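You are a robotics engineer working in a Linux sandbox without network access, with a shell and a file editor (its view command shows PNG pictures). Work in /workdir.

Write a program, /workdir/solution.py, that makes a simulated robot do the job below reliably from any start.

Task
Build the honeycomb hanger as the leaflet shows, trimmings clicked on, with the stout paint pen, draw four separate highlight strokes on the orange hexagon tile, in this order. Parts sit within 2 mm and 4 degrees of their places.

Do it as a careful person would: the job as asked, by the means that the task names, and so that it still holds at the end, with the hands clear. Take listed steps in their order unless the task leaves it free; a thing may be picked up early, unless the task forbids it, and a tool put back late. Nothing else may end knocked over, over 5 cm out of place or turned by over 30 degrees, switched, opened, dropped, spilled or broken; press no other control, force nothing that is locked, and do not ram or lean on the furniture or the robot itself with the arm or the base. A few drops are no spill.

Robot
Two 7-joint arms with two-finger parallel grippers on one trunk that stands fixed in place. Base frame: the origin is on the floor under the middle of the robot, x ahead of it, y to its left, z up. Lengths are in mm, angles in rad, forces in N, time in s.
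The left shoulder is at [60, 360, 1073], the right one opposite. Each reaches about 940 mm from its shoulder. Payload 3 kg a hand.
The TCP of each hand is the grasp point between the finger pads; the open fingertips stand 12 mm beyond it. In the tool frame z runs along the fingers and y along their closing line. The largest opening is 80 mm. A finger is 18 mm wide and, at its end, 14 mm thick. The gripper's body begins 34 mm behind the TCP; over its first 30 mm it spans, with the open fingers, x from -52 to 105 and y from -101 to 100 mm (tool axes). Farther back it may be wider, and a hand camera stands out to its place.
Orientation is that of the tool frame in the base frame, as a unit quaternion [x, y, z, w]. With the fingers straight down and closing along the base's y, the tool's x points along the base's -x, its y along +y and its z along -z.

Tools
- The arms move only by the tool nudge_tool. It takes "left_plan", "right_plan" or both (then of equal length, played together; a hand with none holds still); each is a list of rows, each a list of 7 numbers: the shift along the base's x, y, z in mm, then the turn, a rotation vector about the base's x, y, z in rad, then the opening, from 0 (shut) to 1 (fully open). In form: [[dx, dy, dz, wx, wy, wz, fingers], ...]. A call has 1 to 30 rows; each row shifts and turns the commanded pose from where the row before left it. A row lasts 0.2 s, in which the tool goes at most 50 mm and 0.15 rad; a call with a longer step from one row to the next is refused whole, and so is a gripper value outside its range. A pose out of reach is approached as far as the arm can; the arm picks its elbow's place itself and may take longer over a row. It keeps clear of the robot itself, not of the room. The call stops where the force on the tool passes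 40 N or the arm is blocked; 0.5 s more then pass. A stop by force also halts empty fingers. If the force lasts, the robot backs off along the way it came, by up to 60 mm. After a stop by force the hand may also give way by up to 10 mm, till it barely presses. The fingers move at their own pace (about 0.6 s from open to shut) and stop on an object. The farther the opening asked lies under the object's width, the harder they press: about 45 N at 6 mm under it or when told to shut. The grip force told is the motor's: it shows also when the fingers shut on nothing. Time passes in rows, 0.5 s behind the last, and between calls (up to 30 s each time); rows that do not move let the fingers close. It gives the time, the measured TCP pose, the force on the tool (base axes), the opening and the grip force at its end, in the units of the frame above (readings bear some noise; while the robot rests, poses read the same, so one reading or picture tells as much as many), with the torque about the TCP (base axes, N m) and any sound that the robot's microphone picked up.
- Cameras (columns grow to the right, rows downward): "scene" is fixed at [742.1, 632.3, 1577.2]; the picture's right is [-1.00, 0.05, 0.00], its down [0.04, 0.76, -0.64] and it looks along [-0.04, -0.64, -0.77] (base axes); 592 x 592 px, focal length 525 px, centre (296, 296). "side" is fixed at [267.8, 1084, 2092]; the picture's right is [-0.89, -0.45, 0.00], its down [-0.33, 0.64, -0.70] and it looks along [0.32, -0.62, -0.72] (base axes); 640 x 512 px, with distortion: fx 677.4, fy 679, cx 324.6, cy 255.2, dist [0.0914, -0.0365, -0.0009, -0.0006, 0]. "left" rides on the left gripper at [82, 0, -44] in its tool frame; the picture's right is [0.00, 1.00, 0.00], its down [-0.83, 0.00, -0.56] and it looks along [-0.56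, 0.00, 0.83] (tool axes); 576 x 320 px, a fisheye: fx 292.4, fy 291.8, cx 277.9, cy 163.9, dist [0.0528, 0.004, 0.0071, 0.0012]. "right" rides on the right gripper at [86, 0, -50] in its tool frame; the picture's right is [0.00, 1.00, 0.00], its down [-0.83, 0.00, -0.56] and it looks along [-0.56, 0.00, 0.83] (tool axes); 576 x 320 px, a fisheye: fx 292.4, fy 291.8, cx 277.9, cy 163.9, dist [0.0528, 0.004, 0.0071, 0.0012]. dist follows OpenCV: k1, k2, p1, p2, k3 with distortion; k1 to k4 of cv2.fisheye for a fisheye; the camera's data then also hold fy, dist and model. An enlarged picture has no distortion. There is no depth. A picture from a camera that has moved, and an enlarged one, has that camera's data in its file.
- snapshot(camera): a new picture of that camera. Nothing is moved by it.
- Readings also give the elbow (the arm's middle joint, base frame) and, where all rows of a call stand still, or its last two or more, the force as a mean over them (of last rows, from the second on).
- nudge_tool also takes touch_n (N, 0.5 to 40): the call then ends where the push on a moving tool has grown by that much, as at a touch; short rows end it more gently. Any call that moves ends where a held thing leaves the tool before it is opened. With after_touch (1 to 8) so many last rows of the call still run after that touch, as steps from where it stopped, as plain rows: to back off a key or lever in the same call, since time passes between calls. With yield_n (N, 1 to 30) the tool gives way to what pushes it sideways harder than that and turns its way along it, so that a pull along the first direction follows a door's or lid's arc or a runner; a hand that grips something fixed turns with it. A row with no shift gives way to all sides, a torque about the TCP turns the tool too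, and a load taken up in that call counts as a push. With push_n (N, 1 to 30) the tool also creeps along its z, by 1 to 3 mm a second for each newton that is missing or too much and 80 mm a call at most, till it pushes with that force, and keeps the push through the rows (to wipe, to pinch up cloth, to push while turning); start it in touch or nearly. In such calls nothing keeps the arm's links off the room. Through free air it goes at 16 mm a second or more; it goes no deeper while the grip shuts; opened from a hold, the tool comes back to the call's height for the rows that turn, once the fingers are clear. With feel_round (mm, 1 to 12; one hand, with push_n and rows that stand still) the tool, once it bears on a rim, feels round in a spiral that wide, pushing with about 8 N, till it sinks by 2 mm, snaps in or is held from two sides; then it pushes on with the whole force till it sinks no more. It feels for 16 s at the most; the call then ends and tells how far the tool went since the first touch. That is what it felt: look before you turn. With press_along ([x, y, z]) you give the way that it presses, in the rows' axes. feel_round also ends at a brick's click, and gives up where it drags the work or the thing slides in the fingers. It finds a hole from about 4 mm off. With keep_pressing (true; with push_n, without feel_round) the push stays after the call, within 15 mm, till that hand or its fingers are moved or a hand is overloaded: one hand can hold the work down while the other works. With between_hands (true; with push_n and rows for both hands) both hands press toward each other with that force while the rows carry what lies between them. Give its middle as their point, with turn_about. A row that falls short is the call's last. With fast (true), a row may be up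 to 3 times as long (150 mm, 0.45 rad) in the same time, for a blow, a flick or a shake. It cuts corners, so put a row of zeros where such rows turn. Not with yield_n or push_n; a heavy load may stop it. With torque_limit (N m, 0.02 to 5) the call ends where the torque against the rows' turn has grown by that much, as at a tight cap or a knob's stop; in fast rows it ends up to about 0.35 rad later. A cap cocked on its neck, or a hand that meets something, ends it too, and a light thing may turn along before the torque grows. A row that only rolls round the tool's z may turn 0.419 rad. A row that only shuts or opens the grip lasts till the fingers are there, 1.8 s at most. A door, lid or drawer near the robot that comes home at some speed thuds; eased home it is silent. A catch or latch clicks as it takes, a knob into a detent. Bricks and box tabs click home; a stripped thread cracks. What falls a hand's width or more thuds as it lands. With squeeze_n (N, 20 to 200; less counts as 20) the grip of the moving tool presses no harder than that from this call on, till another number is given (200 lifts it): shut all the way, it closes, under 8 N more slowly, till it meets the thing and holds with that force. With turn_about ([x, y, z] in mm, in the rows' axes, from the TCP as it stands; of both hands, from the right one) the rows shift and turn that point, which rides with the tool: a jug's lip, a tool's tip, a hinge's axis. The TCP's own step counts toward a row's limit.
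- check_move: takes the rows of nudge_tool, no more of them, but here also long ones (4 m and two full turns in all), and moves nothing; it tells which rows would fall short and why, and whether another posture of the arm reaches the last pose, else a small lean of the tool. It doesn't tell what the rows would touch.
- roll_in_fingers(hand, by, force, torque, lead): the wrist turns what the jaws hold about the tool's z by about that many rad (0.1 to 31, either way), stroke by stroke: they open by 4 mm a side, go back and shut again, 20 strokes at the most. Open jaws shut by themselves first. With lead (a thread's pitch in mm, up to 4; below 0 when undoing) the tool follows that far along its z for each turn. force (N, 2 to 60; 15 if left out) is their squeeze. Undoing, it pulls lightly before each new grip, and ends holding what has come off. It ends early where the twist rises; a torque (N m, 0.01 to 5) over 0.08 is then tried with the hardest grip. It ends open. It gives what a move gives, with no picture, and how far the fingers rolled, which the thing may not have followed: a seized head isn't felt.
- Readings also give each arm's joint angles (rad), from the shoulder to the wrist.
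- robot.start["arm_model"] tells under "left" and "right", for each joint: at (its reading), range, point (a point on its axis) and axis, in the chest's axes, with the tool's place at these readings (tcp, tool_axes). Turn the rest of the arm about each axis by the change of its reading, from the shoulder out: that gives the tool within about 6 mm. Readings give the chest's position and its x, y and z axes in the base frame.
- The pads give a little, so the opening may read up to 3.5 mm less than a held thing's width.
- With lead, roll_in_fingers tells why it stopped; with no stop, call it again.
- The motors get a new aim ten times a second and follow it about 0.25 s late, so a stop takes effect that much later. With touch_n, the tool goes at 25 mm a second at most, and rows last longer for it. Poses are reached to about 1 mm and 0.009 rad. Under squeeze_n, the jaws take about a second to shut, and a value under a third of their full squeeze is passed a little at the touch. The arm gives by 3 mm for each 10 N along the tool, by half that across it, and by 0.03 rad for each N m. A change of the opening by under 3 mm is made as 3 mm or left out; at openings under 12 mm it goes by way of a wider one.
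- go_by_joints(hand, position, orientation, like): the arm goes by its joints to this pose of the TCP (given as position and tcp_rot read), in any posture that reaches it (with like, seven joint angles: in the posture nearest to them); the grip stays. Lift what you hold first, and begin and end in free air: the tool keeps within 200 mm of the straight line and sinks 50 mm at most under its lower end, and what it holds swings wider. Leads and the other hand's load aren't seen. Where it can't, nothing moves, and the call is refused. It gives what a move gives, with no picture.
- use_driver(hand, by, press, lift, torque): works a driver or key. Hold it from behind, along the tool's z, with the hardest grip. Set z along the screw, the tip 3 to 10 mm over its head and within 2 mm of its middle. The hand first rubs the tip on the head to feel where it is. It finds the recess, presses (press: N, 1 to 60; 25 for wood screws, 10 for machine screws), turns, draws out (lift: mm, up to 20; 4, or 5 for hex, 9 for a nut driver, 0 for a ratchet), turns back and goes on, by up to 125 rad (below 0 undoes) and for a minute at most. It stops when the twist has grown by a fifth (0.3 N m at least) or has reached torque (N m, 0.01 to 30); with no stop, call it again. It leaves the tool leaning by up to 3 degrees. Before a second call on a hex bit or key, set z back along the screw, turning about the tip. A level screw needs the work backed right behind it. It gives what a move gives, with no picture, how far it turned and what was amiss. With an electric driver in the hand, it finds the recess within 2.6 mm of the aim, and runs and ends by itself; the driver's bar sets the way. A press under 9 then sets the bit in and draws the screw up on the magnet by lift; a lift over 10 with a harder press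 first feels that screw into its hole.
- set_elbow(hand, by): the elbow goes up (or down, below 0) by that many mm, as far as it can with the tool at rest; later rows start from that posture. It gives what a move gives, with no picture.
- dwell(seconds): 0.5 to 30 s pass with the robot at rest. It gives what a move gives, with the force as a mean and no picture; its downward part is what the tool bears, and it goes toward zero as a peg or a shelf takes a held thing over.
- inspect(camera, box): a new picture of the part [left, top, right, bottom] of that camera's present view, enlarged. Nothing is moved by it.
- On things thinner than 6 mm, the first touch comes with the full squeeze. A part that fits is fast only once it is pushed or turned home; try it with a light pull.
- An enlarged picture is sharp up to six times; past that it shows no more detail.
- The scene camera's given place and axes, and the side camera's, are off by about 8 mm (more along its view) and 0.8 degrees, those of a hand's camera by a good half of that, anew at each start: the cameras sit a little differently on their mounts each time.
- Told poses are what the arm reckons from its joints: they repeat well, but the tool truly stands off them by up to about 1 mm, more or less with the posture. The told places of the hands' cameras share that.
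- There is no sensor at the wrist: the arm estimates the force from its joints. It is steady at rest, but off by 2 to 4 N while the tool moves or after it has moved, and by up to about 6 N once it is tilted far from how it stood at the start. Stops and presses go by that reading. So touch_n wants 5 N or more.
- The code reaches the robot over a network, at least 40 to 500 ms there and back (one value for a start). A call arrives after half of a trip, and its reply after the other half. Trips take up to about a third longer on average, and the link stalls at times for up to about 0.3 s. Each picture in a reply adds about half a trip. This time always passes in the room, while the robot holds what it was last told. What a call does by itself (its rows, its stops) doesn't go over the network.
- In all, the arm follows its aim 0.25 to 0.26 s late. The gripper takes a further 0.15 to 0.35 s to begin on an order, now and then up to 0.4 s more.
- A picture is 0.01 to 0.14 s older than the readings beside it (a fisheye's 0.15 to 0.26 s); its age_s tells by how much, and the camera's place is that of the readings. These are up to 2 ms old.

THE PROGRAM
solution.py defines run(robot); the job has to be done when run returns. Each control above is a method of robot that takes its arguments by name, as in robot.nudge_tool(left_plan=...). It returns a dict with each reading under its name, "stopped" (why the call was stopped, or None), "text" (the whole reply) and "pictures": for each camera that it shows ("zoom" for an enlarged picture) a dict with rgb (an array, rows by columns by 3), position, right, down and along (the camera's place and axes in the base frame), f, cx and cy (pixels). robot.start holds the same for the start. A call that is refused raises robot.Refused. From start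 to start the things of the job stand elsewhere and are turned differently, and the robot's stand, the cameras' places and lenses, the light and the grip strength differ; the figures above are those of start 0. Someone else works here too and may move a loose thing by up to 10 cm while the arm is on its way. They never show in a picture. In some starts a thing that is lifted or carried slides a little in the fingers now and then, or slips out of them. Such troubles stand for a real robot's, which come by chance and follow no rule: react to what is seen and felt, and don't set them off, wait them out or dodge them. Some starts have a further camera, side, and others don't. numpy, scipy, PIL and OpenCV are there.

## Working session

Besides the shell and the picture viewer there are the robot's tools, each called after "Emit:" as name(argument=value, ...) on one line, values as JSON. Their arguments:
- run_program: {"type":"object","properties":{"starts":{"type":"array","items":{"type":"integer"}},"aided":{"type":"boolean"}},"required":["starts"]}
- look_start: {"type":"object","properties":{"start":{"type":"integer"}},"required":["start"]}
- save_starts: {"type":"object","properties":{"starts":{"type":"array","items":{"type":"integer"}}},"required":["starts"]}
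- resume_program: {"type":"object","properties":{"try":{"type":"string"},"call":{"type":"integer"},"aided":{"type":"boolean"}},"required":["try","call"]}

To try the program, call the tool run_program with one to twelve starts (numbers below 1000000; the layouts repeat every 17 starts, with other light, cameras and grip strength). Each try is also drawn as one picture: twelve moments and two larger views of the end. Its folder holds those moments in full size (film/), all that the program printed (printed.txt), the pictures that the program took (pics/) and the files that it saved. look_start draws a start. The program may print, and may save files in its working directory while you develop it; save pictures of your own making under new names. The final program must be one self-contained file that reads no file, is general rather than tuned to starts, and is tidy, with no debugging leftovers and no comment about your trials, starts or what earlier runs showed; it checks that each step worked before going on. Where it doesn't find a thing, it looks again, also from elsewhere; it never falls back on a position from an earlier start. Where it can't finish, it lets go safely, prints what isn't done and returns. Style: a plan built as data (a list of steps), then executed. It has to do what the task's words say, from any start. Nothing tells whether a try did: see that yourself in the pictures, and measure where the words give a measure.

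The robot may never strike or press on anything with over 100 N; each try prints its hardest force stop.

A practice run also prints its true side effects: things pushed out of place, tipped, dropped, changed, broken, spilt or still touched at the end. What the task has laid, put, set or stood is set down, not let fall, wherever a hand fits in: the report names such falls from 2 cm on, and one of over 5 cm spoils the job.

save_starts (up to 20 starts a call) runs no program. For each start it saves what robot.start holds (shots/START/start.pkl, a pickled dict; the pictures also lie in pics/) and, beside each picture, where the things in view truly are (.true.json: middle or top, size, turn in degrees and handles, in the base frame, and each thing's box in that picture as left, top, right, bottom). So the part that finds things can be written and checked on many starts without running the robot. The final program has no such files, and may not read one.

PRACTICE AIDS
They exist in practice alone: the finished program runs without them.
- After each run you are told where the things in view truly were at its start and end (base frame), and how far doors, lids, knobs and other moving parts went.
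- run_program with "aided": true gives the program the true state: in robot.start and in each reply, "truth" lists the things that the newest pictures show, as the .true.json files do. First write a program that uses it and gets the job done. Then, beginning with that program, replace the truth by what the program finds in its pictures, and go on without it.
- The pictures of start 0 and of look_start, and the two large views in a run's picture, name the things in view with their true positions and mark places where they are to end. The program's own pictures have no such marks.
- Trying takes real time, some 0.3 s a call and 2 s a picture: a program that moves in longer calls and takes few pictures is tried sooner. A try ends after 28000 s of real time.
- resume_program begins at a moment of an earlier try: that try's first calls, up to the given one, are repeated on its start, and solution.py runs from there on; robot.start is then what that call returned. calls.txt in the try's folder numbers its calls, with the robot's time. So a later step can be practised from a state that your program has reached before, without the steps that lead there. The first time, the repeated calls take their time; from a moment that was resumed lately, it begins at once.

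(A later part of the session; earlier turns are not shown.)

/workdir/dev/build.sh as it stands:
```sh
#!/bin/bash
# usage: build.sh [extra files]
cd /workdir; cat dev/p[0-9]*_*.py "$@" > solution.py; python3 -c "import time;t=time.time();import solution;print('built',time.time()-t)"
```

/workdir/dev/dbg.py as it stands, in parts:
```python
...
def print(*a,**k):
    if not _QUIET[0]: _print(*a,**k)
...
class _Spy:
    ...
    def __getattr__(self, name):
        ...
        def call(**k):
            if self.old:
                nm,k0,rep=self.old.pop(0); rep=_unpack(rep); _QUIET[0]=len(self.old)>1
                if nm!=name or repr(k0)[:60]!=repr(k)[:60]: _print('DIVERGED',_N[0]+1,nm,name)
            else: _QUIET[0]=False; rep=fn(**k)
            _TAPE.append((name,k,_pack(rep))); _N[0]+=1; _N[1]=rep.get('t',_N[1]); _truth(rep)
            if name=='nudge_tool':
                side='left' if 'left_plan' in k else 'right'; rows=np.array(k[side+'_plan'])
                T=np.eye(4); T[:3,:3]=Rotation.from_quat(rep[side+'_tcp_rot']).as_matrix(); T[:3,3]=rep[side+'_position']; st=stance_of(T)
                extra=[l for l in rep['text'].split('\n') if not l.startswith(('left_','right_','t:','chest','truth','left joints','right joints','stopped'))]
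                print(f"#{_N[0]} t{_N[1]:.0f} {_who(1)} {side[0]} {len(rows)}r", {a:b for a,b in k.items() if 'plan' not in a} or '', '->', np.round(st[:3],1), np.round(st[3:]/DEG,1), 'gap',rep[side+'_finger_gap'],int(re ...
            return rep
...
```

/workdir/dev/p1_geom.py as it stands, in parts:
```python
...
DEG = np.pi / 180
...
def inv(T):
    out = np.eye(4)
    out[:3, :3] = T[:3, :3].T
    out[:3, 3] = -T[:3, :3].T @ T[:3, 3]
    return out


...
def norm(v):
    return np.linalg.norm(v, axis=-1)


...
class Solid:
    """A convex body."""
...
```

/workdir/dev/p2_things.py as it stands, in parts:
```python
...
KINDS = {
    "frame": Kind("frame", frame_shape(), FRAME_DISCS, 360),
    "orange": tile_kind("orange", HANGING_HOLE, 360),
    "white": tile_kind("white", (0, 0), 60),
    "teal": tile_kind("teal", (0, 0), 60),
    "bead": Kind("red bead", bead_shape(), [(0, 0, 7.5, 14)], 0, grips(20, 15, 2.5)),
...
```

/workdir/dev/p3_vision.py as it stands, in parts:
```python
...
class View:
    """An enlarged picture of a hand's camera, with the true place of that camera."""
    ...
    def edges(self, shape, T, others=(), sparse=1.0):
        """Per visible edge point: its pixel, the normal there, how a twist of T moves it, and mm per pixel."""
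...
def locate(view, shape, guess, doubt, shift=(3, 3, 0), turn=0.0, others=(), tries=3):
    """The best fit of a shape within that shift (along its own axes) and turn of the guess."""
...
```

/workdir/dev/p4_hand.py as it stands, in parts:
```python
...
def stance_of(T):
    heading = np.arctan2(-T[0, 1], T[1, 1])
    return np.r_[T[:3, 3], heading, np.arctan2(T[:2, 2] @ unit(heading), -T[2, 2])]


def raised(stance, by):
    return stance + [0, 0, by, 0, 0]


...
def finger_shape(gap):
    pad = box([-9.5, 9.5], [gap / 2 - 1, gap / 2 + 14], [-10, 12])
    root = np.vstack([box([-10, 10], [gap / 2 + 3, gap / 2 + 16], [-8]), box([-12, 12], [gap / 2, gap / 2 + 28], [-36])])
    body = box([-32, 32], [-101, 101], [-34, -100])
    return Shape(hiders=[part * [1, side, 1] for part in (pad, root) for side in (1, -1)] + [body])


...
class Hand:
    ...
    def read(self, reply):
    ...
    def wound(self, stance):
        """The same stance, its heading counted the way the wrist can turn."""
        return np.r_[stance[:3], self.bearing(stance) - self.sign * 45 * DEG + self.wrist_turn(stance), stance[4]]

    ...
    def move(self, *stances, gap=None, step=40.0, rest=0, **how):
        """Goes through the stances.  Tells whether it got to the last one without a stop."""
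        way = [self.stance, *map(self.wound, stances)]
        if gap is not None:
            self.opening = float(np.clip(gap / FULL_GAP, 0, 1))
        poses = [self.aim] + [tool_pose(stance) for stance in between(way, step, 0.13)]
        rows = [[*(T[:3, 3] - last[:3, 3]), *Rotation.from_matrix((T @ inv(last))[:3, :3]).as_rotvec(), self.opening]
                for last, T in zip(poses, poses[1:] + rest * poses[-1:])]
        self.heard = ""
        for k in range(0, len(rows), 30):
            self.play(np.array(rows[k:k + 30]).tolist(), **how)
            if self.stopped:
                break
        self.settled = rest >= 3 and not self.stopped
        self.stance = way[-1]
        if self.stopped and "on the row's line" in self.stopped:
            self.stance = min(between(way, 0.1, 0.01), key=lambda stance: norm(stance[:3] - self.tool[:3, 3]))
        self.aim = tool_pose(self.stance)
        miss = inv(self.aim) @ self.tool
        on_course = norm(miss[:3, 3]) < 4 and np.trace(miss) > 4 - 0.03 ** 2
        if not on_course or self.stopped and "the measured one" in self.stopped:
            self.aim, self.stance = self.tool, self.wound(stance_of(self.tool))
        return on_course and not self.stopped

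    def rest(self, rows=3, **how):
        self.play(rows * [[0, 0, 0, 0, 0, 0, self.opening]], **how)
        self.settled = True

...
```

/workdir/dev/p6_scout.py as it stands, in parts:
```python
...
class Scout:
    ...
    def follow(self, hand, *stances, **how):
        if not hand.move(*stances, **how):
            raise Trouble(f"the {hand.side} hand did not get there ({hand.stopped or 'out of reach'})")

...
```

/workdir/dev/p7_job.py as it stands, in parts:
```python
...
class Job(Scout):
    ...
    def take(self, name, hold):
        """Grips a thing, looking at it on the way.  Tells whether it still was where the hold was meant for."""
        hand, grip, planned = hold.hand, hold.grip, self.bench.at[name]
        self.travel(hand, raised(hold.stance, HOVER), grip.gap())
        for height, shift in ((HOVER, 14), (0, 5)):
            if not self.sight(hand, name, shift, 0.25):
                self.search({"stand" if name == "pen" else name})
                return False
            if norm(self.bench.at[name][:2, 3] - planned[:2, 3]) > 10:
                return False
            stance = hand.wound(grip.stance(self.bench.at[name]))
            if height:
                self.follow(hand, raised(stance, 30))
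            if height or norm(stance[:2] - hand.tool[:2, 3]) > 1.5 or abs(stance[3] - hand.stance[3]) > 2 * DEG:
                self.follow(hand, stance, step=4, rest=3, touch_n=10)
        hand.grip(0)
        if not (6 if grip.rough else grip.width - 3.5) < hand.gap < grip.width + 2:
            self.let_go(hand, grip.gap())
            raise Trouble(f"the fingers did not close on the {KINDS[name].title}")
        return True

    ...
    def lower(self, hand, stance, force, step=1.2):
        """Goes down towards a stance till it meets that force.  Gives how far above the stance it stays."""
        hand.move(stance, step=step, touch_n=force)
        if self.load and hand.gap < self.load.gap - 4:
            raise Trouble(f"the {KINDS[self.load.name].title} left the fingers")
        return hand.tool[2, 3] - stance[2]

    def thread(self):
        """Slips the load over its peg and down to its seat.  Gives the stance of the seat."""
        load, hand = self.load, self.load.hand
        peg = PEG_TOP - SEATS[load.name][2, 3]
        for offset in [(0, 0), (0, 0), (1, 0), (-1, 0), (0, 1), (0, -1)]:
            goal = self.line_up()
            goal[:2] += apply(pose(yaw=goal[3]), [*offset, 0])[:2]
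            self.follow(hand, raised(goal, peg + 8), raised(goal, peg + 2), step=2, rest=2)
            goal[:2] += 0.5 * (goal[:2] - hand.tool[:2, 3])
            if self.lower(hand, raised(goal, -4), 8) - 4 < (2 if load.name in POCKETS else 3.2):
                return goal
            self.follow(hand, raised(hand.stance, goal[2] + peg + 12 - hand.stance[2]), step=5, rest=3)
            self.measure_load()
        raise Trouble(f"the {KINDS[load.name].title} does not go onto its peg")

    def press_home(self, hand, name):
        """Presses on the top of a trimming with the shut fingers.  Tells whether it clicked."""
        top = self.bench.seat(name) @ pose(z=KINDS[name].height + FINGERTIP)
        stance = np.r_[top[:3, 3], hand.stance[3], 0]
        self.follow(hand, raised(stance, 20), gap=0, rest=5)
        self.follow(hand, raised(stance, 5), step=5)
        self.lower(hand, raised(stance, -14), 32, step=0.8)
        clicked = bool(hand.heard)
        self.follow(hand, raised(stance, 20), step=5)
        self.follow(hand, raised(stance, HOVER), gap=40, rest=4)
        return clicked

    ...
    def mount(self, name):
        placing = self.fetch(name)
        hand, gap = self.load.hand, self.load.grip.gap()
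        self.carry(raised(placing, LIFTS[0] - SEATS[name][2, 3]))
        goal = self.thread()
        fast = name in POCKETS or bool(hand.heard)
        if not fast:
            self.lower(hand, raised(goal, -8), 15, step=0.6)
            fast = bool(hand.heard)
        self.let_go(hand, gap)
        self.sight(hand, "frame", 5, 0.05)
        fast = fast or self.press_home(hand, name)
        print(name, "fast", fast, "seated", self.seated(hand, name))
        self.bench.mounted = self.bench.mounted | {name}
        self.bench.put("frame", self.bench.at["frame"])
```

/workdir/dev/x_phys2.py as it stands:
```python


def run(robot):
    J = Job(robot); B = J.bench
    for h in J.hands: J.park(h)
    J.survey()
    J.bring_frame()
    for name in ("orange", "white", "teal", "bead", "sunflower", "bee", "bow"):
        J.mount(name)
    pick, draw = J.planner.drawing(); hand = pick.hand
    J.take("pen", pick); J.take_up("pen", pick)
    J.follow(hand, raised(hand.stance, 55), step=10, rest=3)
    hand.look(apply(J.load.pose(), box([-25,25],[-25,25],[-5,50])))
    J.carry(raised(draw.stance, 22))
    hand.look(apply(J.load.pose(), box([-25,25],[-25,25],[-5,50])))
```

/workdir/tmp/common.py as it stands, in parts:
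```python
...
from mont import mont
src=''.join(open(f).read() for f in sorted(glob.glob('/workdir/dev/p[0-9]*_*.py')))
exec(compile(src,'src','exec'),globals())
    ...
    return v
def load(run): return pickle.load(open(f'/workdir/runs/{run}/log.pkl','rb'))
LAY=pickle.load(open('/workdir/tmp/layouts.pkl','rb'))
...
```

Emit:
run_program(starts=[42], aided=true)

```text
start 42: the program crashed; ended at 132 s after 79 calls; force stops 0; side effects: none; picture: runs/020_start42/film.png
truly, at the start (base frame, mm): honeycomb frame middle [837.0, -68.0, 753.0], turned -85.0 degrees; teal hexagon tile middle [665.0, -336.0, 747.0], turned -167.0 degrees; orange hexagon tile middle [752.0, 301.0, 747.0], turned -167.0 degrees; white hexagon tile middle [757.0, 184.0, 747.0], turned 153.0 degrees; red bead middle [585.0, 132.0, 747.0], turned 169.0 degrees; small sunflower middle [612.0, -90.0, 747.0], turned 113.0 degrees; gingham bow middle [774.0, -496.0, 748.0], turned -57.0 degrees; resin bee middle [658.0, 19.0, 747.0], turned -129.0 degrees; stout paint pen middle [772.0, -358.0, 811.0], turned -102.0 degrees; pen stand middle [771.0, -359.0, 763.0], turned -102.0 degrees
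truly, at the end (base frame, mm): honeycomb frame middle [696.0, -15.0, 753.0], turned -85.0 degrees; teal hexagon tile middle [665.0, -336.0, 747.0], turned -167.0 degrees; orange hexagon tile middle [644.0, -19.0, 753.0], turned -85.0 degrees; white hexagon tile middle [682.0, -75.0, 753.0], turned 155.0 degrees; red bead middle [585.0, 132.0, 747.0], turned 169.0 degrees; small sunflower middle [612.0, -90.0, 747.0], turned 113.0 degrees; gingham bow middle [774.0, -496.0, 748.0], turned -57.0 degrees; resin bee middle [611.0, 77.0, 747.0], turned -127.0 degrees; stout paint pen middle [772.0, -358.0, 811.0], turned -102.0 degrees; pen stand middle [771.0, -359.0, 763.0], turned -102.0 degrees; leaflet middle [1109.0, -121.0, 873.0], turned -94.0 degrees
6 err(fwd,left,up) [ 0.58  0.33 -0.23] -0.1 0.2s
#67 t108 take<fetch<mount l 1r  -> [755.9 186.  788.7] [-87.1  -0.2] gap 68.4 0 F [ 0.8  0.4 -0.6]  
#68 t111 take<fetch<mount l 9r {'touch_n': 10} -> [755.7 184.6 758.8] [-87.1  -0.2] gap 68.4 0 F [ 0.3  1.5 -0.3]  
#69 L30 sight<take<fetch l white q0.93 n351 [757.7 183.  740.2] yaw33.3 lean0.2 d0.7 err(fwd,left,up) [1.01 0.64 0.16] 0.3 0.1s
#70 t112 take<fetch<mount l 2r {'touch_n': 10} -> [755.6 184.6 758.9] [-86.6  -0.2] gap 68.4 0 F [ 0.2  1.6 -0.3]  
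#71 t114 grip<take<fetch l 5r  -> [755.6 184.6 758.9] [-86.6  -0.2] gap 54.4 35 F [ 0.2  1.5 -0.3]  
#72 L31 measure_load<take_up<fetch l white q0.92 n272 [756.  182.3 739.9] yaw33.3 lean0.3 d1.8 err(fwd,left,up) [ 1.7  -0.05 -0.08] 0.3 0.1s
#73 t119 carry<mount<run l 19r  -> [681.5 -75.2 801.6] [-85.1  -0.2] gap 54.4 34 F [0.3 1.4 1. ]  
#74 L32 measure_load<carry<mount l white q0.90 n271 [682.  -77.3 782.4] yaw34.8 lean0.2 d0.3 err(fwd,left,up) [2.4  0.81 0.38] -0.2 0.2s
#75 L33 sight<line_up<thread l frame q0.98 n201 [678.1 -18.8 740. ] yaw-84.9 lean0.3 d1.2 err(fwd,left,up) [ 1.12  0.24 -0.03] 0.1 0.2s
#76 t122 thread<mount<run l 10r  -> [681.1 -74.3 786.9] [-84.6  -0.2] gap 54.4 34 F [-1.7 -0.2 -0.1]  
#77 t127 lower<thread<mount l 22r {'touch_n': 8} -> [681.9 -74.8 764.9] [-84.6  -0.2] gap 54.4 35 F [-2.  -0.7  5.5]  
#78 t130 grip<let_go<mount l 5r  -> [682.  -74.7 764.9] [-84.6  -0.2] gap 68.4 0 F [-1.  -0.4 -0.5]  
#79 t132 let_go<mount<run l 6r  -> [681.3 -74.1 825.4] [-84.6  -0.2] gap 68.4 0 F [-2.   0.  -0.9]  
Traceback (most recent call last):
  File "solution.py", line 1424, in run
    try: _run(_Spy(robot))
         ~~~~^^^^^^^^^^^^^
  File "solution.py", line 1349, in run
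    J.mount(name)
    ~~~~~~~^^^^^^
  File "solution.py", line 1335, in mount
    self.let_go(hand, gap)
    ~~~~~~~~~~~^^^^^^^^^^^
  File "solution.py", line 1205, in let_go
    self.follow(hand, raised(hand.stance, 10), raised(hand.stance, HOVER), step=15, rest=3)
    ~~~~~~~~~~~^^^^^^^^^^^^^^^^^^^^^^^^^^^^^^^^^^^^^^^^^^^^^^^^^^^^^^^^^^^^^^^^^^^^^^^^^^^^
  File "solution.py", line 1041, in follow
    raise Trouble(f"the {hand.side} hand did not get there ({hand.stopped or 'out of reach'})")
<run_path>.Trouble: the left hand did not get there (out of reach)
```

```bash
cd /workdir
python3 - <<'EOF'
p='/workdir/dev/p4_hand.py'; s=open(p).read()
a=s.index("        miss = inv(self.aim) @ self.tool\n"); b=s.index("    def rest(self")
s=s[:a]+'''        miss = inv(self.aim) @ self.tool
        on_course = norm(miss[:3, 3]) < 3 and np.trace(miss) > 4 - 0.025 ** 2
        if "the measured one" in self.stopped if self.stopped else not (on_course or "touch_n" in how):
            self.aim, self.stance = self.tool, self.wound(stance_of(self.tool))
        return on_course and not self.stopped

'''+s[b:]
open(p,'w').write(s)
p='/workdir/dev/p6_scout.py'; s=open(p).read()
s=s.replace('''        if not hand.move(*stances, **how):
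''','''        """Goes through the stances; a miss in free air is made up for once."""
        if not (hand.move(*stances, **how) or not hand.stopped and hand.move(stances[-1], **how)):
''')
open(p,'w').write(s)
p='/workdir/dev/p7_job.py'; s=open(p).read()
s=s.replace('''        hand.move(stance, step=step, touch_n=force)
''','''        hand.move(raised(stance, -3 - 0.7 * force), step=step, touch_n=force)
''')
s=s.replace("self.lower(hand, raised(goal, -4), 8) - 4 <","self.lower(hand, goal, 8) <").replace("self.lower(hand, raised(stance, -14), 32, step=0.8)","self.lower(hand, stance, 32, step=0.8)").replace("self.lower(hand, raised(goal, -8), 15, step=0.6)","self.lower(hand, goal, 15, step=0.6)")
open(p,'w').write(s)
EOF
echo "020_start42 76" > dev/resume.txt; dev/build.sh dev/x_phys2.py dev/dbg.py
```

```text
built 0.5628714561462402
```

Emit:
run_program(starts=[42], aided=true)

```text
start 42: the program crashed; ended at 288 s after 177 calls; force stops 0; side effects: none; picture: runs/021_start42/film.png
truly, at the start (base frame, mm): honeycomb frame middle [837.0, -68.0, 753.0], turned -85.0 degrees; teal hexagon tile middle [665.0, -336.0, 747.0], turned -167.0 degrees; orange hexagon tile middle [752.0, 301.0, 747.0], turned -167.0 degrees; white hexagon tile middle [757.0, 184.0, 747.0], turned 153.0 degrees; red bead middle [585.0, 132.0, 747.0], turned 169.0 degrees; small sunflower middle [612.0, -90.0, 747.0], turned 113.0 degrees; gingham bow middle [774.0, -496.0, 748.0], turned -57.0 degrees; resin bee middle [658.0, 19.0, 747.0], turned -129.0 degrees; stout paint pen middle [772.0, -358.0, 811.0], turned -102.0 degrees; pen stand middle [771.0, -359.0, 763.0], turned -102.0 degrees
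truly, at the end (base frame, mm): honeycomb frame middle [699.0, -15.0, 753.0], turned -85.0 degrees; teal hexagon tile middle [675.0, 42.0, 753.0], turned -145.0 degrees; orange hexagon tile middle [646.0, -20.0, 753.0], turned -85.0 degrees; white hexagon tile middle [685.0, -75.0, 753.0], turned 155.0 degrees; red bead middle [668.0, -17.0, 767.0], turned 163.0 degrees; small sunflower middle [685.0, -75.0, 768.0], turned 130.0 degrees; gingham bow middle [771.0, -498.0, 748.0], turned -57.0 degrees; resin bee middle [675.0, 42.0, 768.0], turned -86.0 degrees; stout paint pen middle [772.0, -358.0, 811.0], turned -102.0 degrees; pen stand middle [771.0, -359.0, 763.0], turned -102.0 degrees
orce on the tool changed by as much as was asked; the c 
#164 t268 lower<mount<run r 26r {'touch_n': 15} -> [674.9  40.2 773.6] [93.2  0.2] gap 17.2 34 F [2.2 0.2 2.1] the force on the tool changed by as much as was asked; the c heard: snap
#165 t270 grip<let_go<mount r 5r  -> [674.   40.  773.2] [93.2  0.2] gap 30.4 0 F [2.  2.2 1.5]  
#166 t272 let_go<mount<run r 6r  -> [674.2  40.1 838.9] [93.2  0.2] gap 30.4 0 F [1.9 1.4 0.8]  
#167 L66 sight<mount<run r frame q0.87 n319 [678.5 -18.3 739.6] yaw-85.3 lean0.1 d1.2 err(fwd,left,up) [-1.58  1.34 -0.44] -0.3 0.2s
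#168 L67 seated<mount<run r bee q0.98 n344 [673.8  39.4 760.8] yaw-85.5 lean0.7 d1.6 err(fwd,left,up) [-2.58  1.33  0.79] 0.5 0.2s
bee fast True seated True
#169 t274 travel<take<fetch r 2r  -> [674.6  39.6 914.2] [93.2  0.2] gap 30.4 0 F [1.9 3.8 3.1]  
#170 t278 travel<take<fetch r 18r  -> [ 781.7 -490.4  821.7] [123.4  -0.1] gap 30.4 0 F [2.1 2.3 1.6]  
#171 L68 sight<take<fetch r bow q0.86 n504 [ 781.5 -492.2  738.4] yaw-56.7 lean0.2 d2.1 err(fwd,left,up) [-0.84  3.34 -1.55] 0.3 0.2s
#172 t279 take<fetch<mount r 1r  -> [ 782.3 -492.   787.5] [123.4  -0.3] gap 30.4 0 F [1.4 1.6 0.9]  
#173 t282 take<fetch<mount r 9r {'touch_n': 10} -> [ 781.  -492.2  756. ] [123.4  -0.1] gap 30.4 0 F [2.6 3.3 3.1]  
#174 L69 sight<take<fetch r bow q0.85 n429 [ 781.9 -492.2  738.9] yaw-56.6 lean0.2 d0.7 err(fwd,left,up) [-1.09  2.98 -1.06] 0.4 0.1s
#175 t284 grip<take<fetch r 5r  -> [ 781.1 -492.2  756.2] [123.4  -0.1] gap 9.2 35 F [3.  3.4 3.4]  
#176 t286 grip<let_go<take r 5r  -> [ 781.2 -492.4  755.3] [123.4  -0.1] gap 29.2 0 F [1.9 2.9 2. ]  
#177 t288 let_go<take<fetch r 6r  -> [ 780.7 -492.4  821. ] [123.4  -0.2] gap 29.2 0 F [0.4 2.7 1.8]  
Traceback (most recent call last):
  File "solution.py", line 1425, in run
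    try: _run(_Spy(robot))
         ~~~~^^^^^^^^^^^^^
  File "solution.py", line 1350, in run
    J.mount(name)
    ~~~~~~~^^^^^^
  File "solution.py", line 1328, in mount
    placing = self.fetch(name)
  File "solution.py", line 1245, in fetch
    elif self.take(name, pair[0]):
         ~~~~~~~~~^^^^^^^^^^^^^^^
  File "solution.py", line 1200, in take
    raise Trouble(f"the fingers did not close on the {KINDS[name].title}")
<run_path>.Trouble: the fingers did not close on the bow
```

```bash
cd /workdir && grep -E "fast|lower|snap" runs/021_start42/printed.txt | sed 's/the force on the tool changed by as much as was asked; the c/TOUCH/' | cut -c1-160; cat > tmp/pic.py <<'EOF'
import pickle,numpy as np,cv2,sys,glob
run=glob.glob('/workdir/runs/'+sys.argv[1]+'*')[0]
T=pickle.load(open(run+'/tape.pkl','rb'))
ims=[cv2.imdecode(T[int(k)][2]['pictures']['zoom']['rgb'],1)[...,::-1] for k in sys.argv[2:]]
ims=[cv2.resize(i,(int(i.shape[1]*440/i.shape[0]),440),interpolation=cv2.INTER_AREA) for i in ims]
cv2.imwrite('/workdir/tmp/a.png',np.hstack(ims))
EOF
python3 tmp/pic.py 021 168 171 174
```

```text
#10 L6 sight<pick_out<survey l sunflower q0.92 n260 [614.  -90.3 738.2] yaw5.7 lean0.6 d3.0 err(fwd,left,up) [ 1.97 -0.34 -1.77] 0.7 0.1s
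#59 t100 lower<thread<mount l 26r {'touch_n': 8} -> [646.7 -20.7 764.8] [-24.6  -0. ] gap 54.4 35 F [-0.7  0.1  1.4] TOUCH 
orange fast True seated True
#76 t128 lower<thread<mount l 26r {'touch_n': 8} -> [685.1 -75.5 764.8] [-84.8  -0.3] gap 54.4 35 F [-1.1  0.3 -0.5] TOUCH 
white fast True seated True
#93 t157 lower<thread<mount r 26r {'touch_n': 8} -> [674.6  40.  783.8] [35.2 -0. ] gap 54.4 34 F [0.3 1.1 3.3] TOUCH 
#98 t167 lower<thread<mount r 26r {'touch_n': 8} -> [675.1  39.7 763.6] [34.7  0.1] gap 54.4 34 F [-0.3  1.6  0.2] TOUCH 
teal fast True seated True
#116 t192 lower<thread<mount r 14r {'touch_n': 8} -> [669.9 -23.  780.1] [74.8  0.1] gap 14.0 35 F [2.5 3.6 1.1] TOUCH 
#122 t200 lower<thread<mount r 14r {'touch_n': 8} -> [667.9 -21.7 775.3] [74.8  0.2] gap 14.0 35 F [1.  1.1 4.6] TOUCH 
#123 t204 lower<mount<run r 25r {'touch_n': 15} -> [667.3 -21.8 773.8] [74.9  0.2] gap 14.0 35 F [0.7 1.3 1.7] TOUCH heard: snap
bead fast True seated True
#130 L54 sight<take<fetch r sunflower q0.97 n258 [610.9 -90.9 739.2] yaw5.4 lean0.1 d3.3 err(fwd,left,up) [-1.37 -0.43 -0.8 ] 0.4 0.2s
#133 L55 sight<take<fetch r sunflower q0.97 n156 [610.8 -90.9 739.5] yaw5.2 lean0.1 d0.3 err(fwd,left,up) [-1.49 -0.36 -0.55] 0.2 0.1s
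#135 L56 measure_load<take_up<fetch r sunflower q0.95 n93 [610.9 -90.2 739.4] yaw6.4 lean0.6 d0.8 err(fwd,left,up) [-1.09  0.28 -0.64] 1.4 0.1s
#137 L57 measure_load<carry<mount r sunflower q0.99 n93 [683.4 -76.8 781.4] yaw23.2 lean0.8 d0.4 err(fwd,left,up) [-0.94 -0.24 -0.62] 0.2 0.1s
#140 t227 lower<thread<mount r 14r {'touch_n': 8} -> [683.5 -77.6 777. ] [40.2  0.8] gap 14.0 34 F [1.1 1.5 2.6] TOUCH 
#141 t230 lower<mount<run r 25r {'touch_n': 15} -> [683.5 -77.8 776.9] [40.1  1. ] gap 14.0 34 F [0.3 1.7 3.4] TOUCH 
#147 t243 lower<press_home<mount r 30r {'touch_n': 32} -> [684.3 -76.  787. ] [40.2  0.3] gap 0.0 27 F [-0.3  2.5  6. ] TOUCH heard: snap
#150 L60 seated<mount<run r sunflower q0.97 n259 [683.5 -77.  759.6] yaw-85.9 lean0.2 d0.3 err(fwd,left,up) [-1.79  0.18 -0.36] 0.1 0.2s
sunflower fast True seated True
#163 t264 lower<thread<mount r 14r {'touch_n': 8} -> [675.1  40.  775.2] [93.2  0.2] gap 17.6 34 F [1.9 1.  3.1] TOUCH 
#164 t268 lower<mount<run r 26r {'touch_n': 15} -> [674.9  40.2 773.6] [93.2  0.2] gap 17.2 34 F [2.2 0.2 2.1] TOUCH heard: snap
bee fast True seated True
```

View /workdir/tmp/a.png

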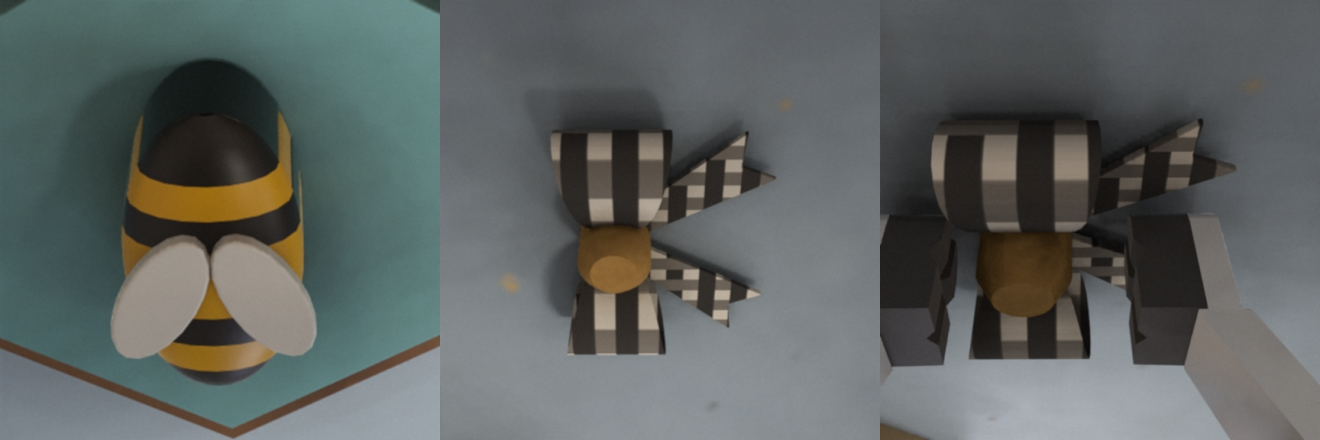

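```bash
cd /workdir && sed -i "s/\[-1\]\[:60\]/[-1][:60].replace('the force on the tool changed by as much as was asked; the c','TOUCH')/" dev/dbg.py; grep -E "^#(8[7-9]|9[0-8]|11[0-9]|12[01]) " runs/021_start42/printed.txt | sed 's/the force on the tool changed by as much as was asked; the c/TOUCH/' | cut -c1-160; echo "021_start42 175" > dev/resume.txt; sed -i 's/^        hand.grip(0)$/        hand.grip(0)\n        if name=="bow": self.fit(hand,name,self.bench.at[name],8,.3,(4,.2)); self.follow(hand,raised(hand.stance,20),step=5,rest=3); self.fit(hand,name,pose(z=20)@self.bench.at[name],8,.3,(4,.2)); 1\/0/' dev/p7_job.py; dev/build.sh dev/x_phys2.py dev/dbg.py; sed -i '/if name=="bow": self.fit/d' dev/p7_job.py
```

```text
#87 t146 grip<take<fetch r 5r  -> [ 663.8 -337.2  757.8] [13.   0.1] gap 54.4 34 F [1.1 1.4 1.2]  
#88 L38 measure_load<take_up<fetch r teal q0.91 n270 [ 664.4 -337.2  739.7] yaw13.0 lean0.0 d0.8 err(fwd,left,up) [-0.65 -0.06 -0.29] 0.0 0.1s
#89 t152 carry<mount<run r 28r  -> [676.1  40.  799.9] [35.2 -0. ] gap 54.4 34 F [1.8 0.5 1. ]  
#90 L39 measure_load<carry<mount r teal q0.96 n270 [676.5  40.6 781.5] yaw35.2 lean0.2 d0.5 err(fwd,left,up) [-0.63 -0.05 -0.54] 0.2 0.1s
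#91 L40 sight<line_up<thread r frame q0.94 n290 [678.6 -17.  739.3] yaw-85.1 lean0.1 d2.2 err(fwd,left,up) [-0.36 -0.15 -0.68] -0.1 0.2s
#92 t156 thread<mount<run r 11r  -> [674.4  39.8 784.3] [35.2 -0. ] gap 54.4 35 F [0.6 2.6 3.6]  
#93 t157 lower<thread<mount r 26r {'touch_n': 8} -> [674.6  40.  783.8] [35.2 -0. ] gap 54.4 34 F [0.3 1.1 3.3] TOUCH 
#94 t159 thread<mount<run r 4r  -> [674.7  39.9 795.4] [34.7  0.1] gap 54.4 34 F [1.5 1.1 0.8]  
#95 L41 measure_load<thread<mount r teal q0.98 n270 [675.2  40.5 777.1] yaw34.8 lean0.1 d0.1 err(fwd,left,up) [-0.9   0.07 -0.92] -0.2 0.1s
#96 L42 sight<line_up<thread r frame q0.95 n265 [678.6 -17.  739.3] yaw-85.1 lean0.2 d0.0 err(fwd,left,up) [-0.36 -0.13 -0.72] -0.1 0.1s
#97 t161 thread<mount<run r 8r  -> [674.1  39.9 785.4] [34.7  0.1] gap 54.4 35 F [1.1 1.3 0.9]  
#98 t167 lower<thread<mount r 26r {'touch_n': 8} -> [675.1  39.7 763.6] [34.7  0.1] gap 54.4 34 F [-0.3  1.6  0.2] TOUCH 
#110 t182 grip<take<fetch r 5r  -> [585.4 128.  754.2] [80.2 -0.1] gap 14.0 35 F [1.5 2.4 1.6]  
#111 L47 measure_load<take_up<fetch r bead q0.98 n139 [584.5 128.7 740. ] yaw-0.0 lean0.6 d1.2 err(fwd,left,up) [-2.49  1.07  0.01] 0.0 0.1s
#112 t187 carry<mount<run r 17r  -> [669.7 -21.5 796.3] [74.8 -0.1] gap 14.0 34 F [1.2 1.8 1.7]  
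#113 L48 measure_load<carry<mount r bead q0.92 n138 [669.  -19.8 781.8] yaw-5.4 lean0.3 d1.0 err(fwd,left,up) [-1.96  0.46 -0.21] 0.0 0.1s
#114 L49 sight<line_up<thread r frame q0.91 n381 [678.9 -19.4 739.5] yaw-85.3 lean0.0 d1.2 err(fwd,left,up) [-1.85  0.38 -0.45] -0.3 0.1s
#115 t190 thread<mount<run r 10r  -> [669.8 -24.1 782. ] [74.8 -0.1] gap 14.0 35 F [0.7 2.6 2.1]  
#116 t192 lower<thread<mount r 14r {'touch_n': 8} -> [669.9 -23.  780.1] [74.8  0.1] gap 14.0 35 F [2.5 3.6 1.1] TOUCH 
#117 t193 thread<mount<run r 4r  -> [670.  -23.8 791.6] [74.8  0.1] gap 14.0 34 F [ 2.2  3.  -0.2]  
#118 t194 thread<mount<run r 2r  -> [667.1 -21.9 791.9] [74.8  0.1] gap 14.0 35 F [3.3 2.8 0.3]  
#119 L50 measure_load<thread<mount r bead q0.91 n139 [666.6 -20.5 777.4] yaw-5.4 lean0.3 d0.4 err(fwd,left,up) [-1.85  0.94 -0.56] 0.0 0.1s
#120 L51 sight<line_up<thread r frame q0.92 n359 [679.  -19.4 739.4] yaw-85.3 lean0.1 d0.2 err(fwd,left,up) [-1.81  0.28 -0.59] -0.3 0.2s
#121 t197 thread<mount<run r 8r  -> [667.2 -21.8 782. ] [74.8  0.1] gap 14.0 35 F [0.2 1.3 3.7]  
built 0.5244207382202148
```

Emit:
resume_program(try="021_start42", call=175, aided=true)

```text
start 42: the program crashed; ended at 309 s after 3 calls; force stops 0; side effects: comb bow is still touched; picture: runs/022_start42/film.png
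truly, at the start (base frame, mm): honeycomb frame middle [837.0, -68.0, 753.0], turned -85.0 degrees; teal hexagon tile middle [665.0, -336.0, 747.0], turned -167.0 degrees; orange hexagon tile middle [752.0, 301.0, 747.0], turned -167.0 degrees; white hexagon tile middle [757.0, 184.0, 747.0], turned 153.0 degrees; red bead middle [585.0, 132.0, 747.0], turned 169.0 degrees; small sunflower middle [612.0, -90.0, 747.0], turned 113.0 degrees; gingham bow middle [774.0, -496.0, 748.0], turned -57.0 degrees; resin bee middle [658.0, 19.0, 747.0], turned -129.0 degrees; stout paint pen middle [772.0, -358.0, 811.0], turned -102.0 degrees; pen stand middle [771.0, -359.0, 763.0], turned -102.0 degrees
truly, at the end (base frame, mm): honeycomb frame middle [699.0, -15.0, 753.0], turned -85.0 degrees; teal hexagon tile middle [675.0, 42.0, 753.0], turned -145.0 degrees; orange hexagon tile middle [646.0, -20.0, 753.0], turned -85.0 degrees; white hexagon tile middle [685.0, -75.0, 753.0], turned 155.0 degrees; red bead middle [668.0, -17.0, 767.0], turned 163.0 degrees; small sunflower middle [685.0, -75.0, 768.0], turned 130.0 degrees; gingham bow middle [772.0, -498.0, 767.0], turned -57.0 degrees; resin bee middle [675.0, 42.0, 768.0], turned -86.0 degrees; stout paint pen middle [772.0, -358.0, 811.0], turned -102.0 degrees; pen stand middle [771.0, -359.0, 763.0], turned -102.0 degrees
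#174 L69 sight<take<fetch r bow q0.85 n429 [ 781.9 -492.2  738.9] yaw-56.6 lean0.2 d0.7 err(fwd,left,up) [-1.09  2.98 -1.06] 0.4 0.1s
#175 t284 grip<take<fetch r 5r  -> [ 781.1 -492.2  756.2] [123.4  -0.1] gap 9.2 35 F [3.  3.4 3.4]  
#176 L70 take<fetch<mount r bow q0.36 n250 [ 773.9 -489.6  734.1] yaw-67.2 lean2.9 d9.7 err(fwd,left,up) [ 5.5   4.6  -5.86] -10.2 0.3s
#177 t309 take<fetch<mount r 6r  -> [ 781.2 -492.6  775.5] [123.4  -0.1] gap 9.2 35 F [ 0.3  0.9 -1.1]  
#178 L71 take<fetch<mount r bow q0.37 n276 [ 778.6 -486.6  755.2] yaw-44.8 lean0.9 d7.5 err(fwd,left,up) [ 5.96 -0.1  -3.85] 12.2 0.3s
Traceback (most recent call last):
  File "solution.py", line 1426, in run
    try: _run(_Spy(robot))
         ~~~~^^^^^^^^^^^^^
  File "solution.py", line 1351, in run
    J.mount(name)
    ~~~~~~~^^^^^^
  File "solution.py", line 1329, in mount
    placing = self.fetch(name)
  File "solution.py", line 1246, in fetch
    elif self.take(name, pair[0]):
         ~~~~~~~~~^^^^^^^^^^^^^^^
  File "solution.py", line 1198, in take
    if name=="bow": self.fit(hand,name,self.bench.at[name],8,.3,(4,.2)); self.follow(hand,raised(hand.stance,20),step=5,rest=3); self.fit(hand,name,pose(z=20)@self.bench.at[name],8,.3,(4,.2)); 1/0
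                                                                                                                                                                                                 ~^~
ZeroDivisionError: division by zero
```

```bash
cd /workdir && python3 tmp/pic.py 022 176 178
```

```text
(no output)
```

View /workdir/tmp/a.png

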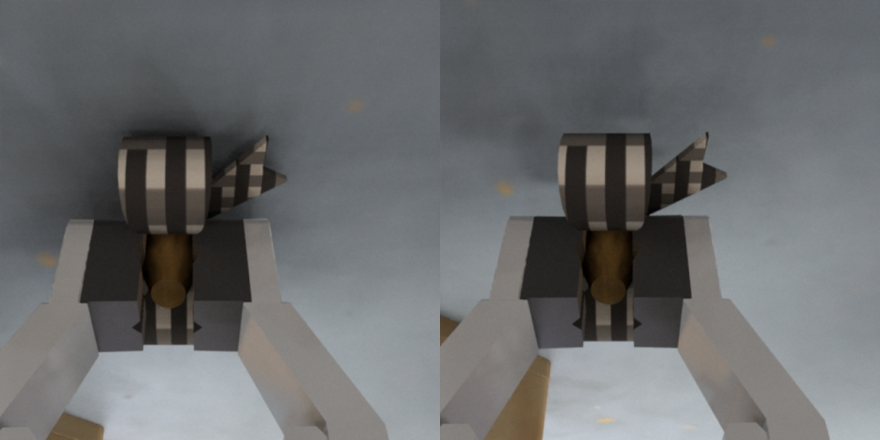

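```bash
cd /workdir && cat > tmp/c2.py <<'EOF'
import pickle,sys,cv2,numpy as np,glob,os
src=''.join(open(f).read() for f in sorted(glob.glob('/workdir/dev/p[0-9]*_*.py')))
exec(compile(src,'src','exec'),globals())
np.set_printoptions(precision=2,suppress=True,linewidth=160)
_c={}
def runlog(run):
    if run not in _c:
        _c.clear(); d=glob.glob('/workdir/runs/'+run+'*')[0]; _c[run]=(pickle.load(open(d+'/log.pkl','rb')),pickle.load(open(d+'/tape.pkl','rb')))
    return _c[run]
def view_at(run,call):
    L,T=runlog(run); e=[e for e in L if e['call']==call][0]; p=dict(T[call][2]['pictures']['zoom']); p['rgb']=cv2.imdecode(p['rgb'],1)
    return View(p,e['tool'],e['camera'],[(finger_shape(e['gap']),e['tool'])]),e
def overlay(v,items,size=576):
    im=np.ascontiguousarray(v.rgb[...,::-1]).copy()
    for sh,T in items:
        for p in v.edges(sh,T)[0]: cv2.circle(im,tuple(np.round(p*16).astype(int)),12,(0,255,0),-1,cv2.LINE_AA,4)
    return cv2.resize(im,(int(im.shape[1]*size/im.shape[0]),size),interpolation=cv2.INTER_AREA)
def save(ims,cols=4):
    h=max(i.shape[0] for i in ims); w=max(i.shape[1] for i in ims); ims=[cv2.copyMakeBorder(i,0,h-i.shape[0],0,w-i.shape[1],0) for i in ims]
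    cols=min(cols,len(ims)); ims+=[ims[0]*0]*(-len(ims)%cols)
    cv2.imwrite('/workdir/tmp/a.png',np.vstack([np.hstack(ims[k:k+cols]) for k in range(0,len(ims),cols)]))
EOF
cd tmp && cat > b1.py <<'EOF'
from c2 import *
import copy
def scaled(sh,s):
    o=copy.copy(sh); o.bodies=[Solid(b.points*s) for b in sh.bodies]; o.solids=o.bodies+[Solid(b.points*s) for b in sh.solids[len(sh.bodies):]]; o.lines=[l*s for l in sh.lines]; return o
v,e=view_at('022',174); sh=KINDS['bow'].shape; ims=[overlay(v,[(sh,e['pose'])],440)]
print(e['correction'][:3,3], (inv(e['tool'])@e['pose'])[:3,3])
T0=e['pose']; held=inv(e['tool'])@T0
for call in (176,178):
    v,e=view_at('022',call); best=None
    for sy in (.62,.66,.7,.74,.78):
      for sxz in (1,1.04,1.08):
        g=locate(v,scaled(sh,np.array([sxz,sy,sxz])),e['tool']@held,np.array([4,4,1,.02,.02,.1]),(4,4,0),.05)
        if best is None or g.quality>best[0].quality: best=(g,sy,sxz)
    g,sy,sxz=best; print(call,g.quality,sy,sxz,(inv(e['tool'])@g.pose)[:3,3]); ims.append(overlay(v,[(scaled(sh,np.array([sxz,sy,sxz])),g.pose)],440))
save(ims)
EOF
python3 b1.py
```

```text
[ 5.06 -5.29  0.26] [-0.52 -2.46 16.82]
176 0.8588235294117647 0.66 1 [-2.63 -0.18 18.06]
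178 0.8543307086614174 0.66 1.04 [-3.52 -0.04 19.04]
```

```bash
cd /workdir/tmp && cat > b2.py <<'EOF'
from c2 import *
L,T=runlog('022'); last={}
for k,(name,a,rep) in enumerate(T):
    for s in('left','right'):
        if s+'_position' in rep:
            M=np.eye(4); M[:3,:3]=Rotation.from_quat(rep[s+'_tcp_rot']).as_matrix(); M[:3,3]=rep[s+'_position']; last[s]=M
    e=[e for e in L if e['call']==k]
    if e and k%3==0:
        e=e[0]; D=inv(last[e['hand']])@e['tool']; print(k,e['hand'][0],np.round(stance_of(e['tool'])[:4]/[1,1,1,DEG]),D[:3,3],Rotation.from_matrix(D[:3,:3]).as_rotvec()/DEG, 'left_position' in rep)
print(T[174][2]['text'][:600])
EOF
python3 b2.py
```

```text
6 l [ 620.  150. 1091.   -0.] [ 0.09 -0.25 -0.01] [ 0.   -0.01  0.03] False
9 l [ 620.  150. 1090.   -0.] [-0.   -0.24  0.  ] [ 0.   -0.    0.03] False
18 r [ 619. -150. 1090.   -0.] [ 0.29 -0.37 -0.02] [-0.09 -0.13  0.03] False
54 l [ 751.  298.  759. -107.] [-1.46  1.06  0.19] [ 0.   -0.03  0.05] False
57 l [644. -23. 800. -25.] [-0.89 -0.5   0.09] [-0.08 -0.07 -0.23] False
63 l [647. -21. 830. -25.] [-0.81 -0.24 -0.09] [ 0.03 -0.02  0.05] False
66 l [759. 185. 825. -87.] [-1.43  1.07 -0.03] [-0.03  0.02  0.01] False
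69 l [759. 183. 759. -87.] [-1.32  0.53 -0.16] [0.02 0.   0.02] False
90 r [675.  40. 800.  35.] [0.62 0.24 0.39] [ 0.07 -0.11 -0.07] False
96 r [674.  40. 795.  35.] [0.52 0.38 0.31] [ 0.07 -0.06 -0.03] False
102 r [674.  40. 829.  35.] [ 0.55  0.31 -0.14] [ 0.07 -0.09 -0.03] False
105 r [587. 129. 819.  80.] [1.02 0.83 0.15] [ 0.08 -0.    0.11] False
108 r [584. 127. 753.  80.] [1.36 0.95 0.47] [0.11 0.01 0.11] False
111 r [584. 127. 754.  80.] [1.16 0.97 0.37] [-0.07  0.02  0.13] False
114 r [668. -22. 796.  75.] [0.93 1.09 0.37] [ 0.01 -0.07 -0.01] False
120 r [666. -23. 791.  75.] [1.17 0.82 0.46] [-0.02 -0.02 -0.03] False
126 r [666. -22. 839.  75.] [0.89 0.57 0.45] [-0.   -0.07 -0.03] False
135 r [610. -91. 755.  23.] [0.54 0.29 0.06] [ 0.04 -0.06 -0.  ] False
138 r [682. -78. 797.  41.] [0.39 0.37 0.36] [-0.03 -0.03  0.06] False
144 r [682. -78. 841.  40.] [0.91 0.15 0.21] [-0.09 -0.04  0.  ] False
150 r [682. -77. 850.  40.] [0.62 0.16 0.14] [-0.09 -0.08  0.1 ] False
153 r [608.  76. 819.  52.] [ 0.76  0.43 -0.23] [ 0.03 -0.08 -0.  ] False
156 r [608.  75. 753.  52.] [1.08 0.7  0.27] [ 0.02 -0.08 -0.  ] False
168 r [673.  39. 838.  93.] [0.92 1.17 0.41] [0.02 0.04 0.02] False
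171 r [ 781. -492.  821.  123.] [0.9  1.57 0.22] [0.01 0.03 0.05] False
174 r [ 780. -494.  756.  123.] [0.99 1.65 0.24] [0.02 0.04 0.04] False
2.55 times; it has an f, cx and cy of its own
```

```bash
cd /workdir/tmp && cat > b3.py <<'EOF'
from c2 import *
L,T=runlog(sys.argv[1]); s=sys.argv[2]; cmd=np.array(T[0][2][s+'_position'])
for k,(name,a,rep) in enumerate(T[:int(sys.argv[3])]):
    if s+'_plan' in a:
        cmd=cmd+np.array(a[s+'_plan'])[:,:3].sum(0); p=np.array(rep[s+'_position'])
        print(k,np.round(p-cmd,1),'STOP' if rep['stopped'] else '',end=' | ')
        if rep['stopped']: cmd=p
EOF
python3 b3.py 022 right 124
```

```text
2 [-0.3 -0.4  0. ]  | 15 [-0.7  0.  -0.2]  | 21 [-0.4 -0.9 -0.1]  | 24 [-0.8 -0.5 -0.5]  | 26 [-0.6 -0.2 -0.3]  | 27 [-0.7 -0.6 -0.6]  | 29 [-0.8 -0.5 -0.2]  | 30 [-0.3 -0.3  0. ]  | 31 [-0.5 -0.   0. ]  | 32 [-0.6 -0.1 -0.3]  | 33 [-0.7 -0.2 -0.6]  | 35 [-0.8 -0.5 -0.6]  | 36 [-0.2  0.2  0.1]  | 38 [-0.4  0.1 -0. ]  | 39 [-0.3 -0.4 -0.7]  | 41 [-0.3 -0.3 -0.7]  | 42 [ 0.6 -0.6 -0.8]  | 43 [-0.4 -0.9 -0.5]  | 44 [-0.5 -0.9 -0.6]  | 45 [-0.2 -0.3 -0.7]  | 47 [ 0.1 -0.2 -0.5]  | 82 [ 0.1 -0.3 -1.6]  | 84 [ 1.3 -0.3 -0.7]  | 85 [ 0.2 -0.5 -1.5]  | 87 [ 0.2 -0.4 -1.4]  | 89 [ 1.  -0.9 -1.9]  | 92 [ 1.3 -1.2 -1.5]  | 93 [ 2.2 -1.6 28.6] STOP | 94 [ 0.1 -0.1 -0.3]  | 97 [-0.4 -0.1 -0.1]  | 98 [ 1.2 -0.8  8.7] STOP | 99 [-1.1 -0.3  0.1]  | 100 [-0.8  0.2  0.1]  | 103 [-0.9 -0.1 -0.2]  | 104 [-0.6  0.1  0.2]  | 106 [-0.6 -0.3  0.1]  | 107 [-0.9  0.4 -0.1]  | 109 [-0.7  0.2  0. ]  | 110 [-0.8  0.2  0. ]  | 112 [-0.5 -0.3  0.1]  | 115 [-0.3 -0.2  0. ]  | 116 [ 0.9 -0.1 14.7] STOP | 117 [ 0.1 -0.8 -0.2]  | 118 [-0.3 -0.7 -0.3]  | 121 [-0.2 -0.9 -0.1]  | 122 [ 0.4 -0.8  9.8] STOP | 123 [-0.7 -0.1 13.4] STOP | 
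```

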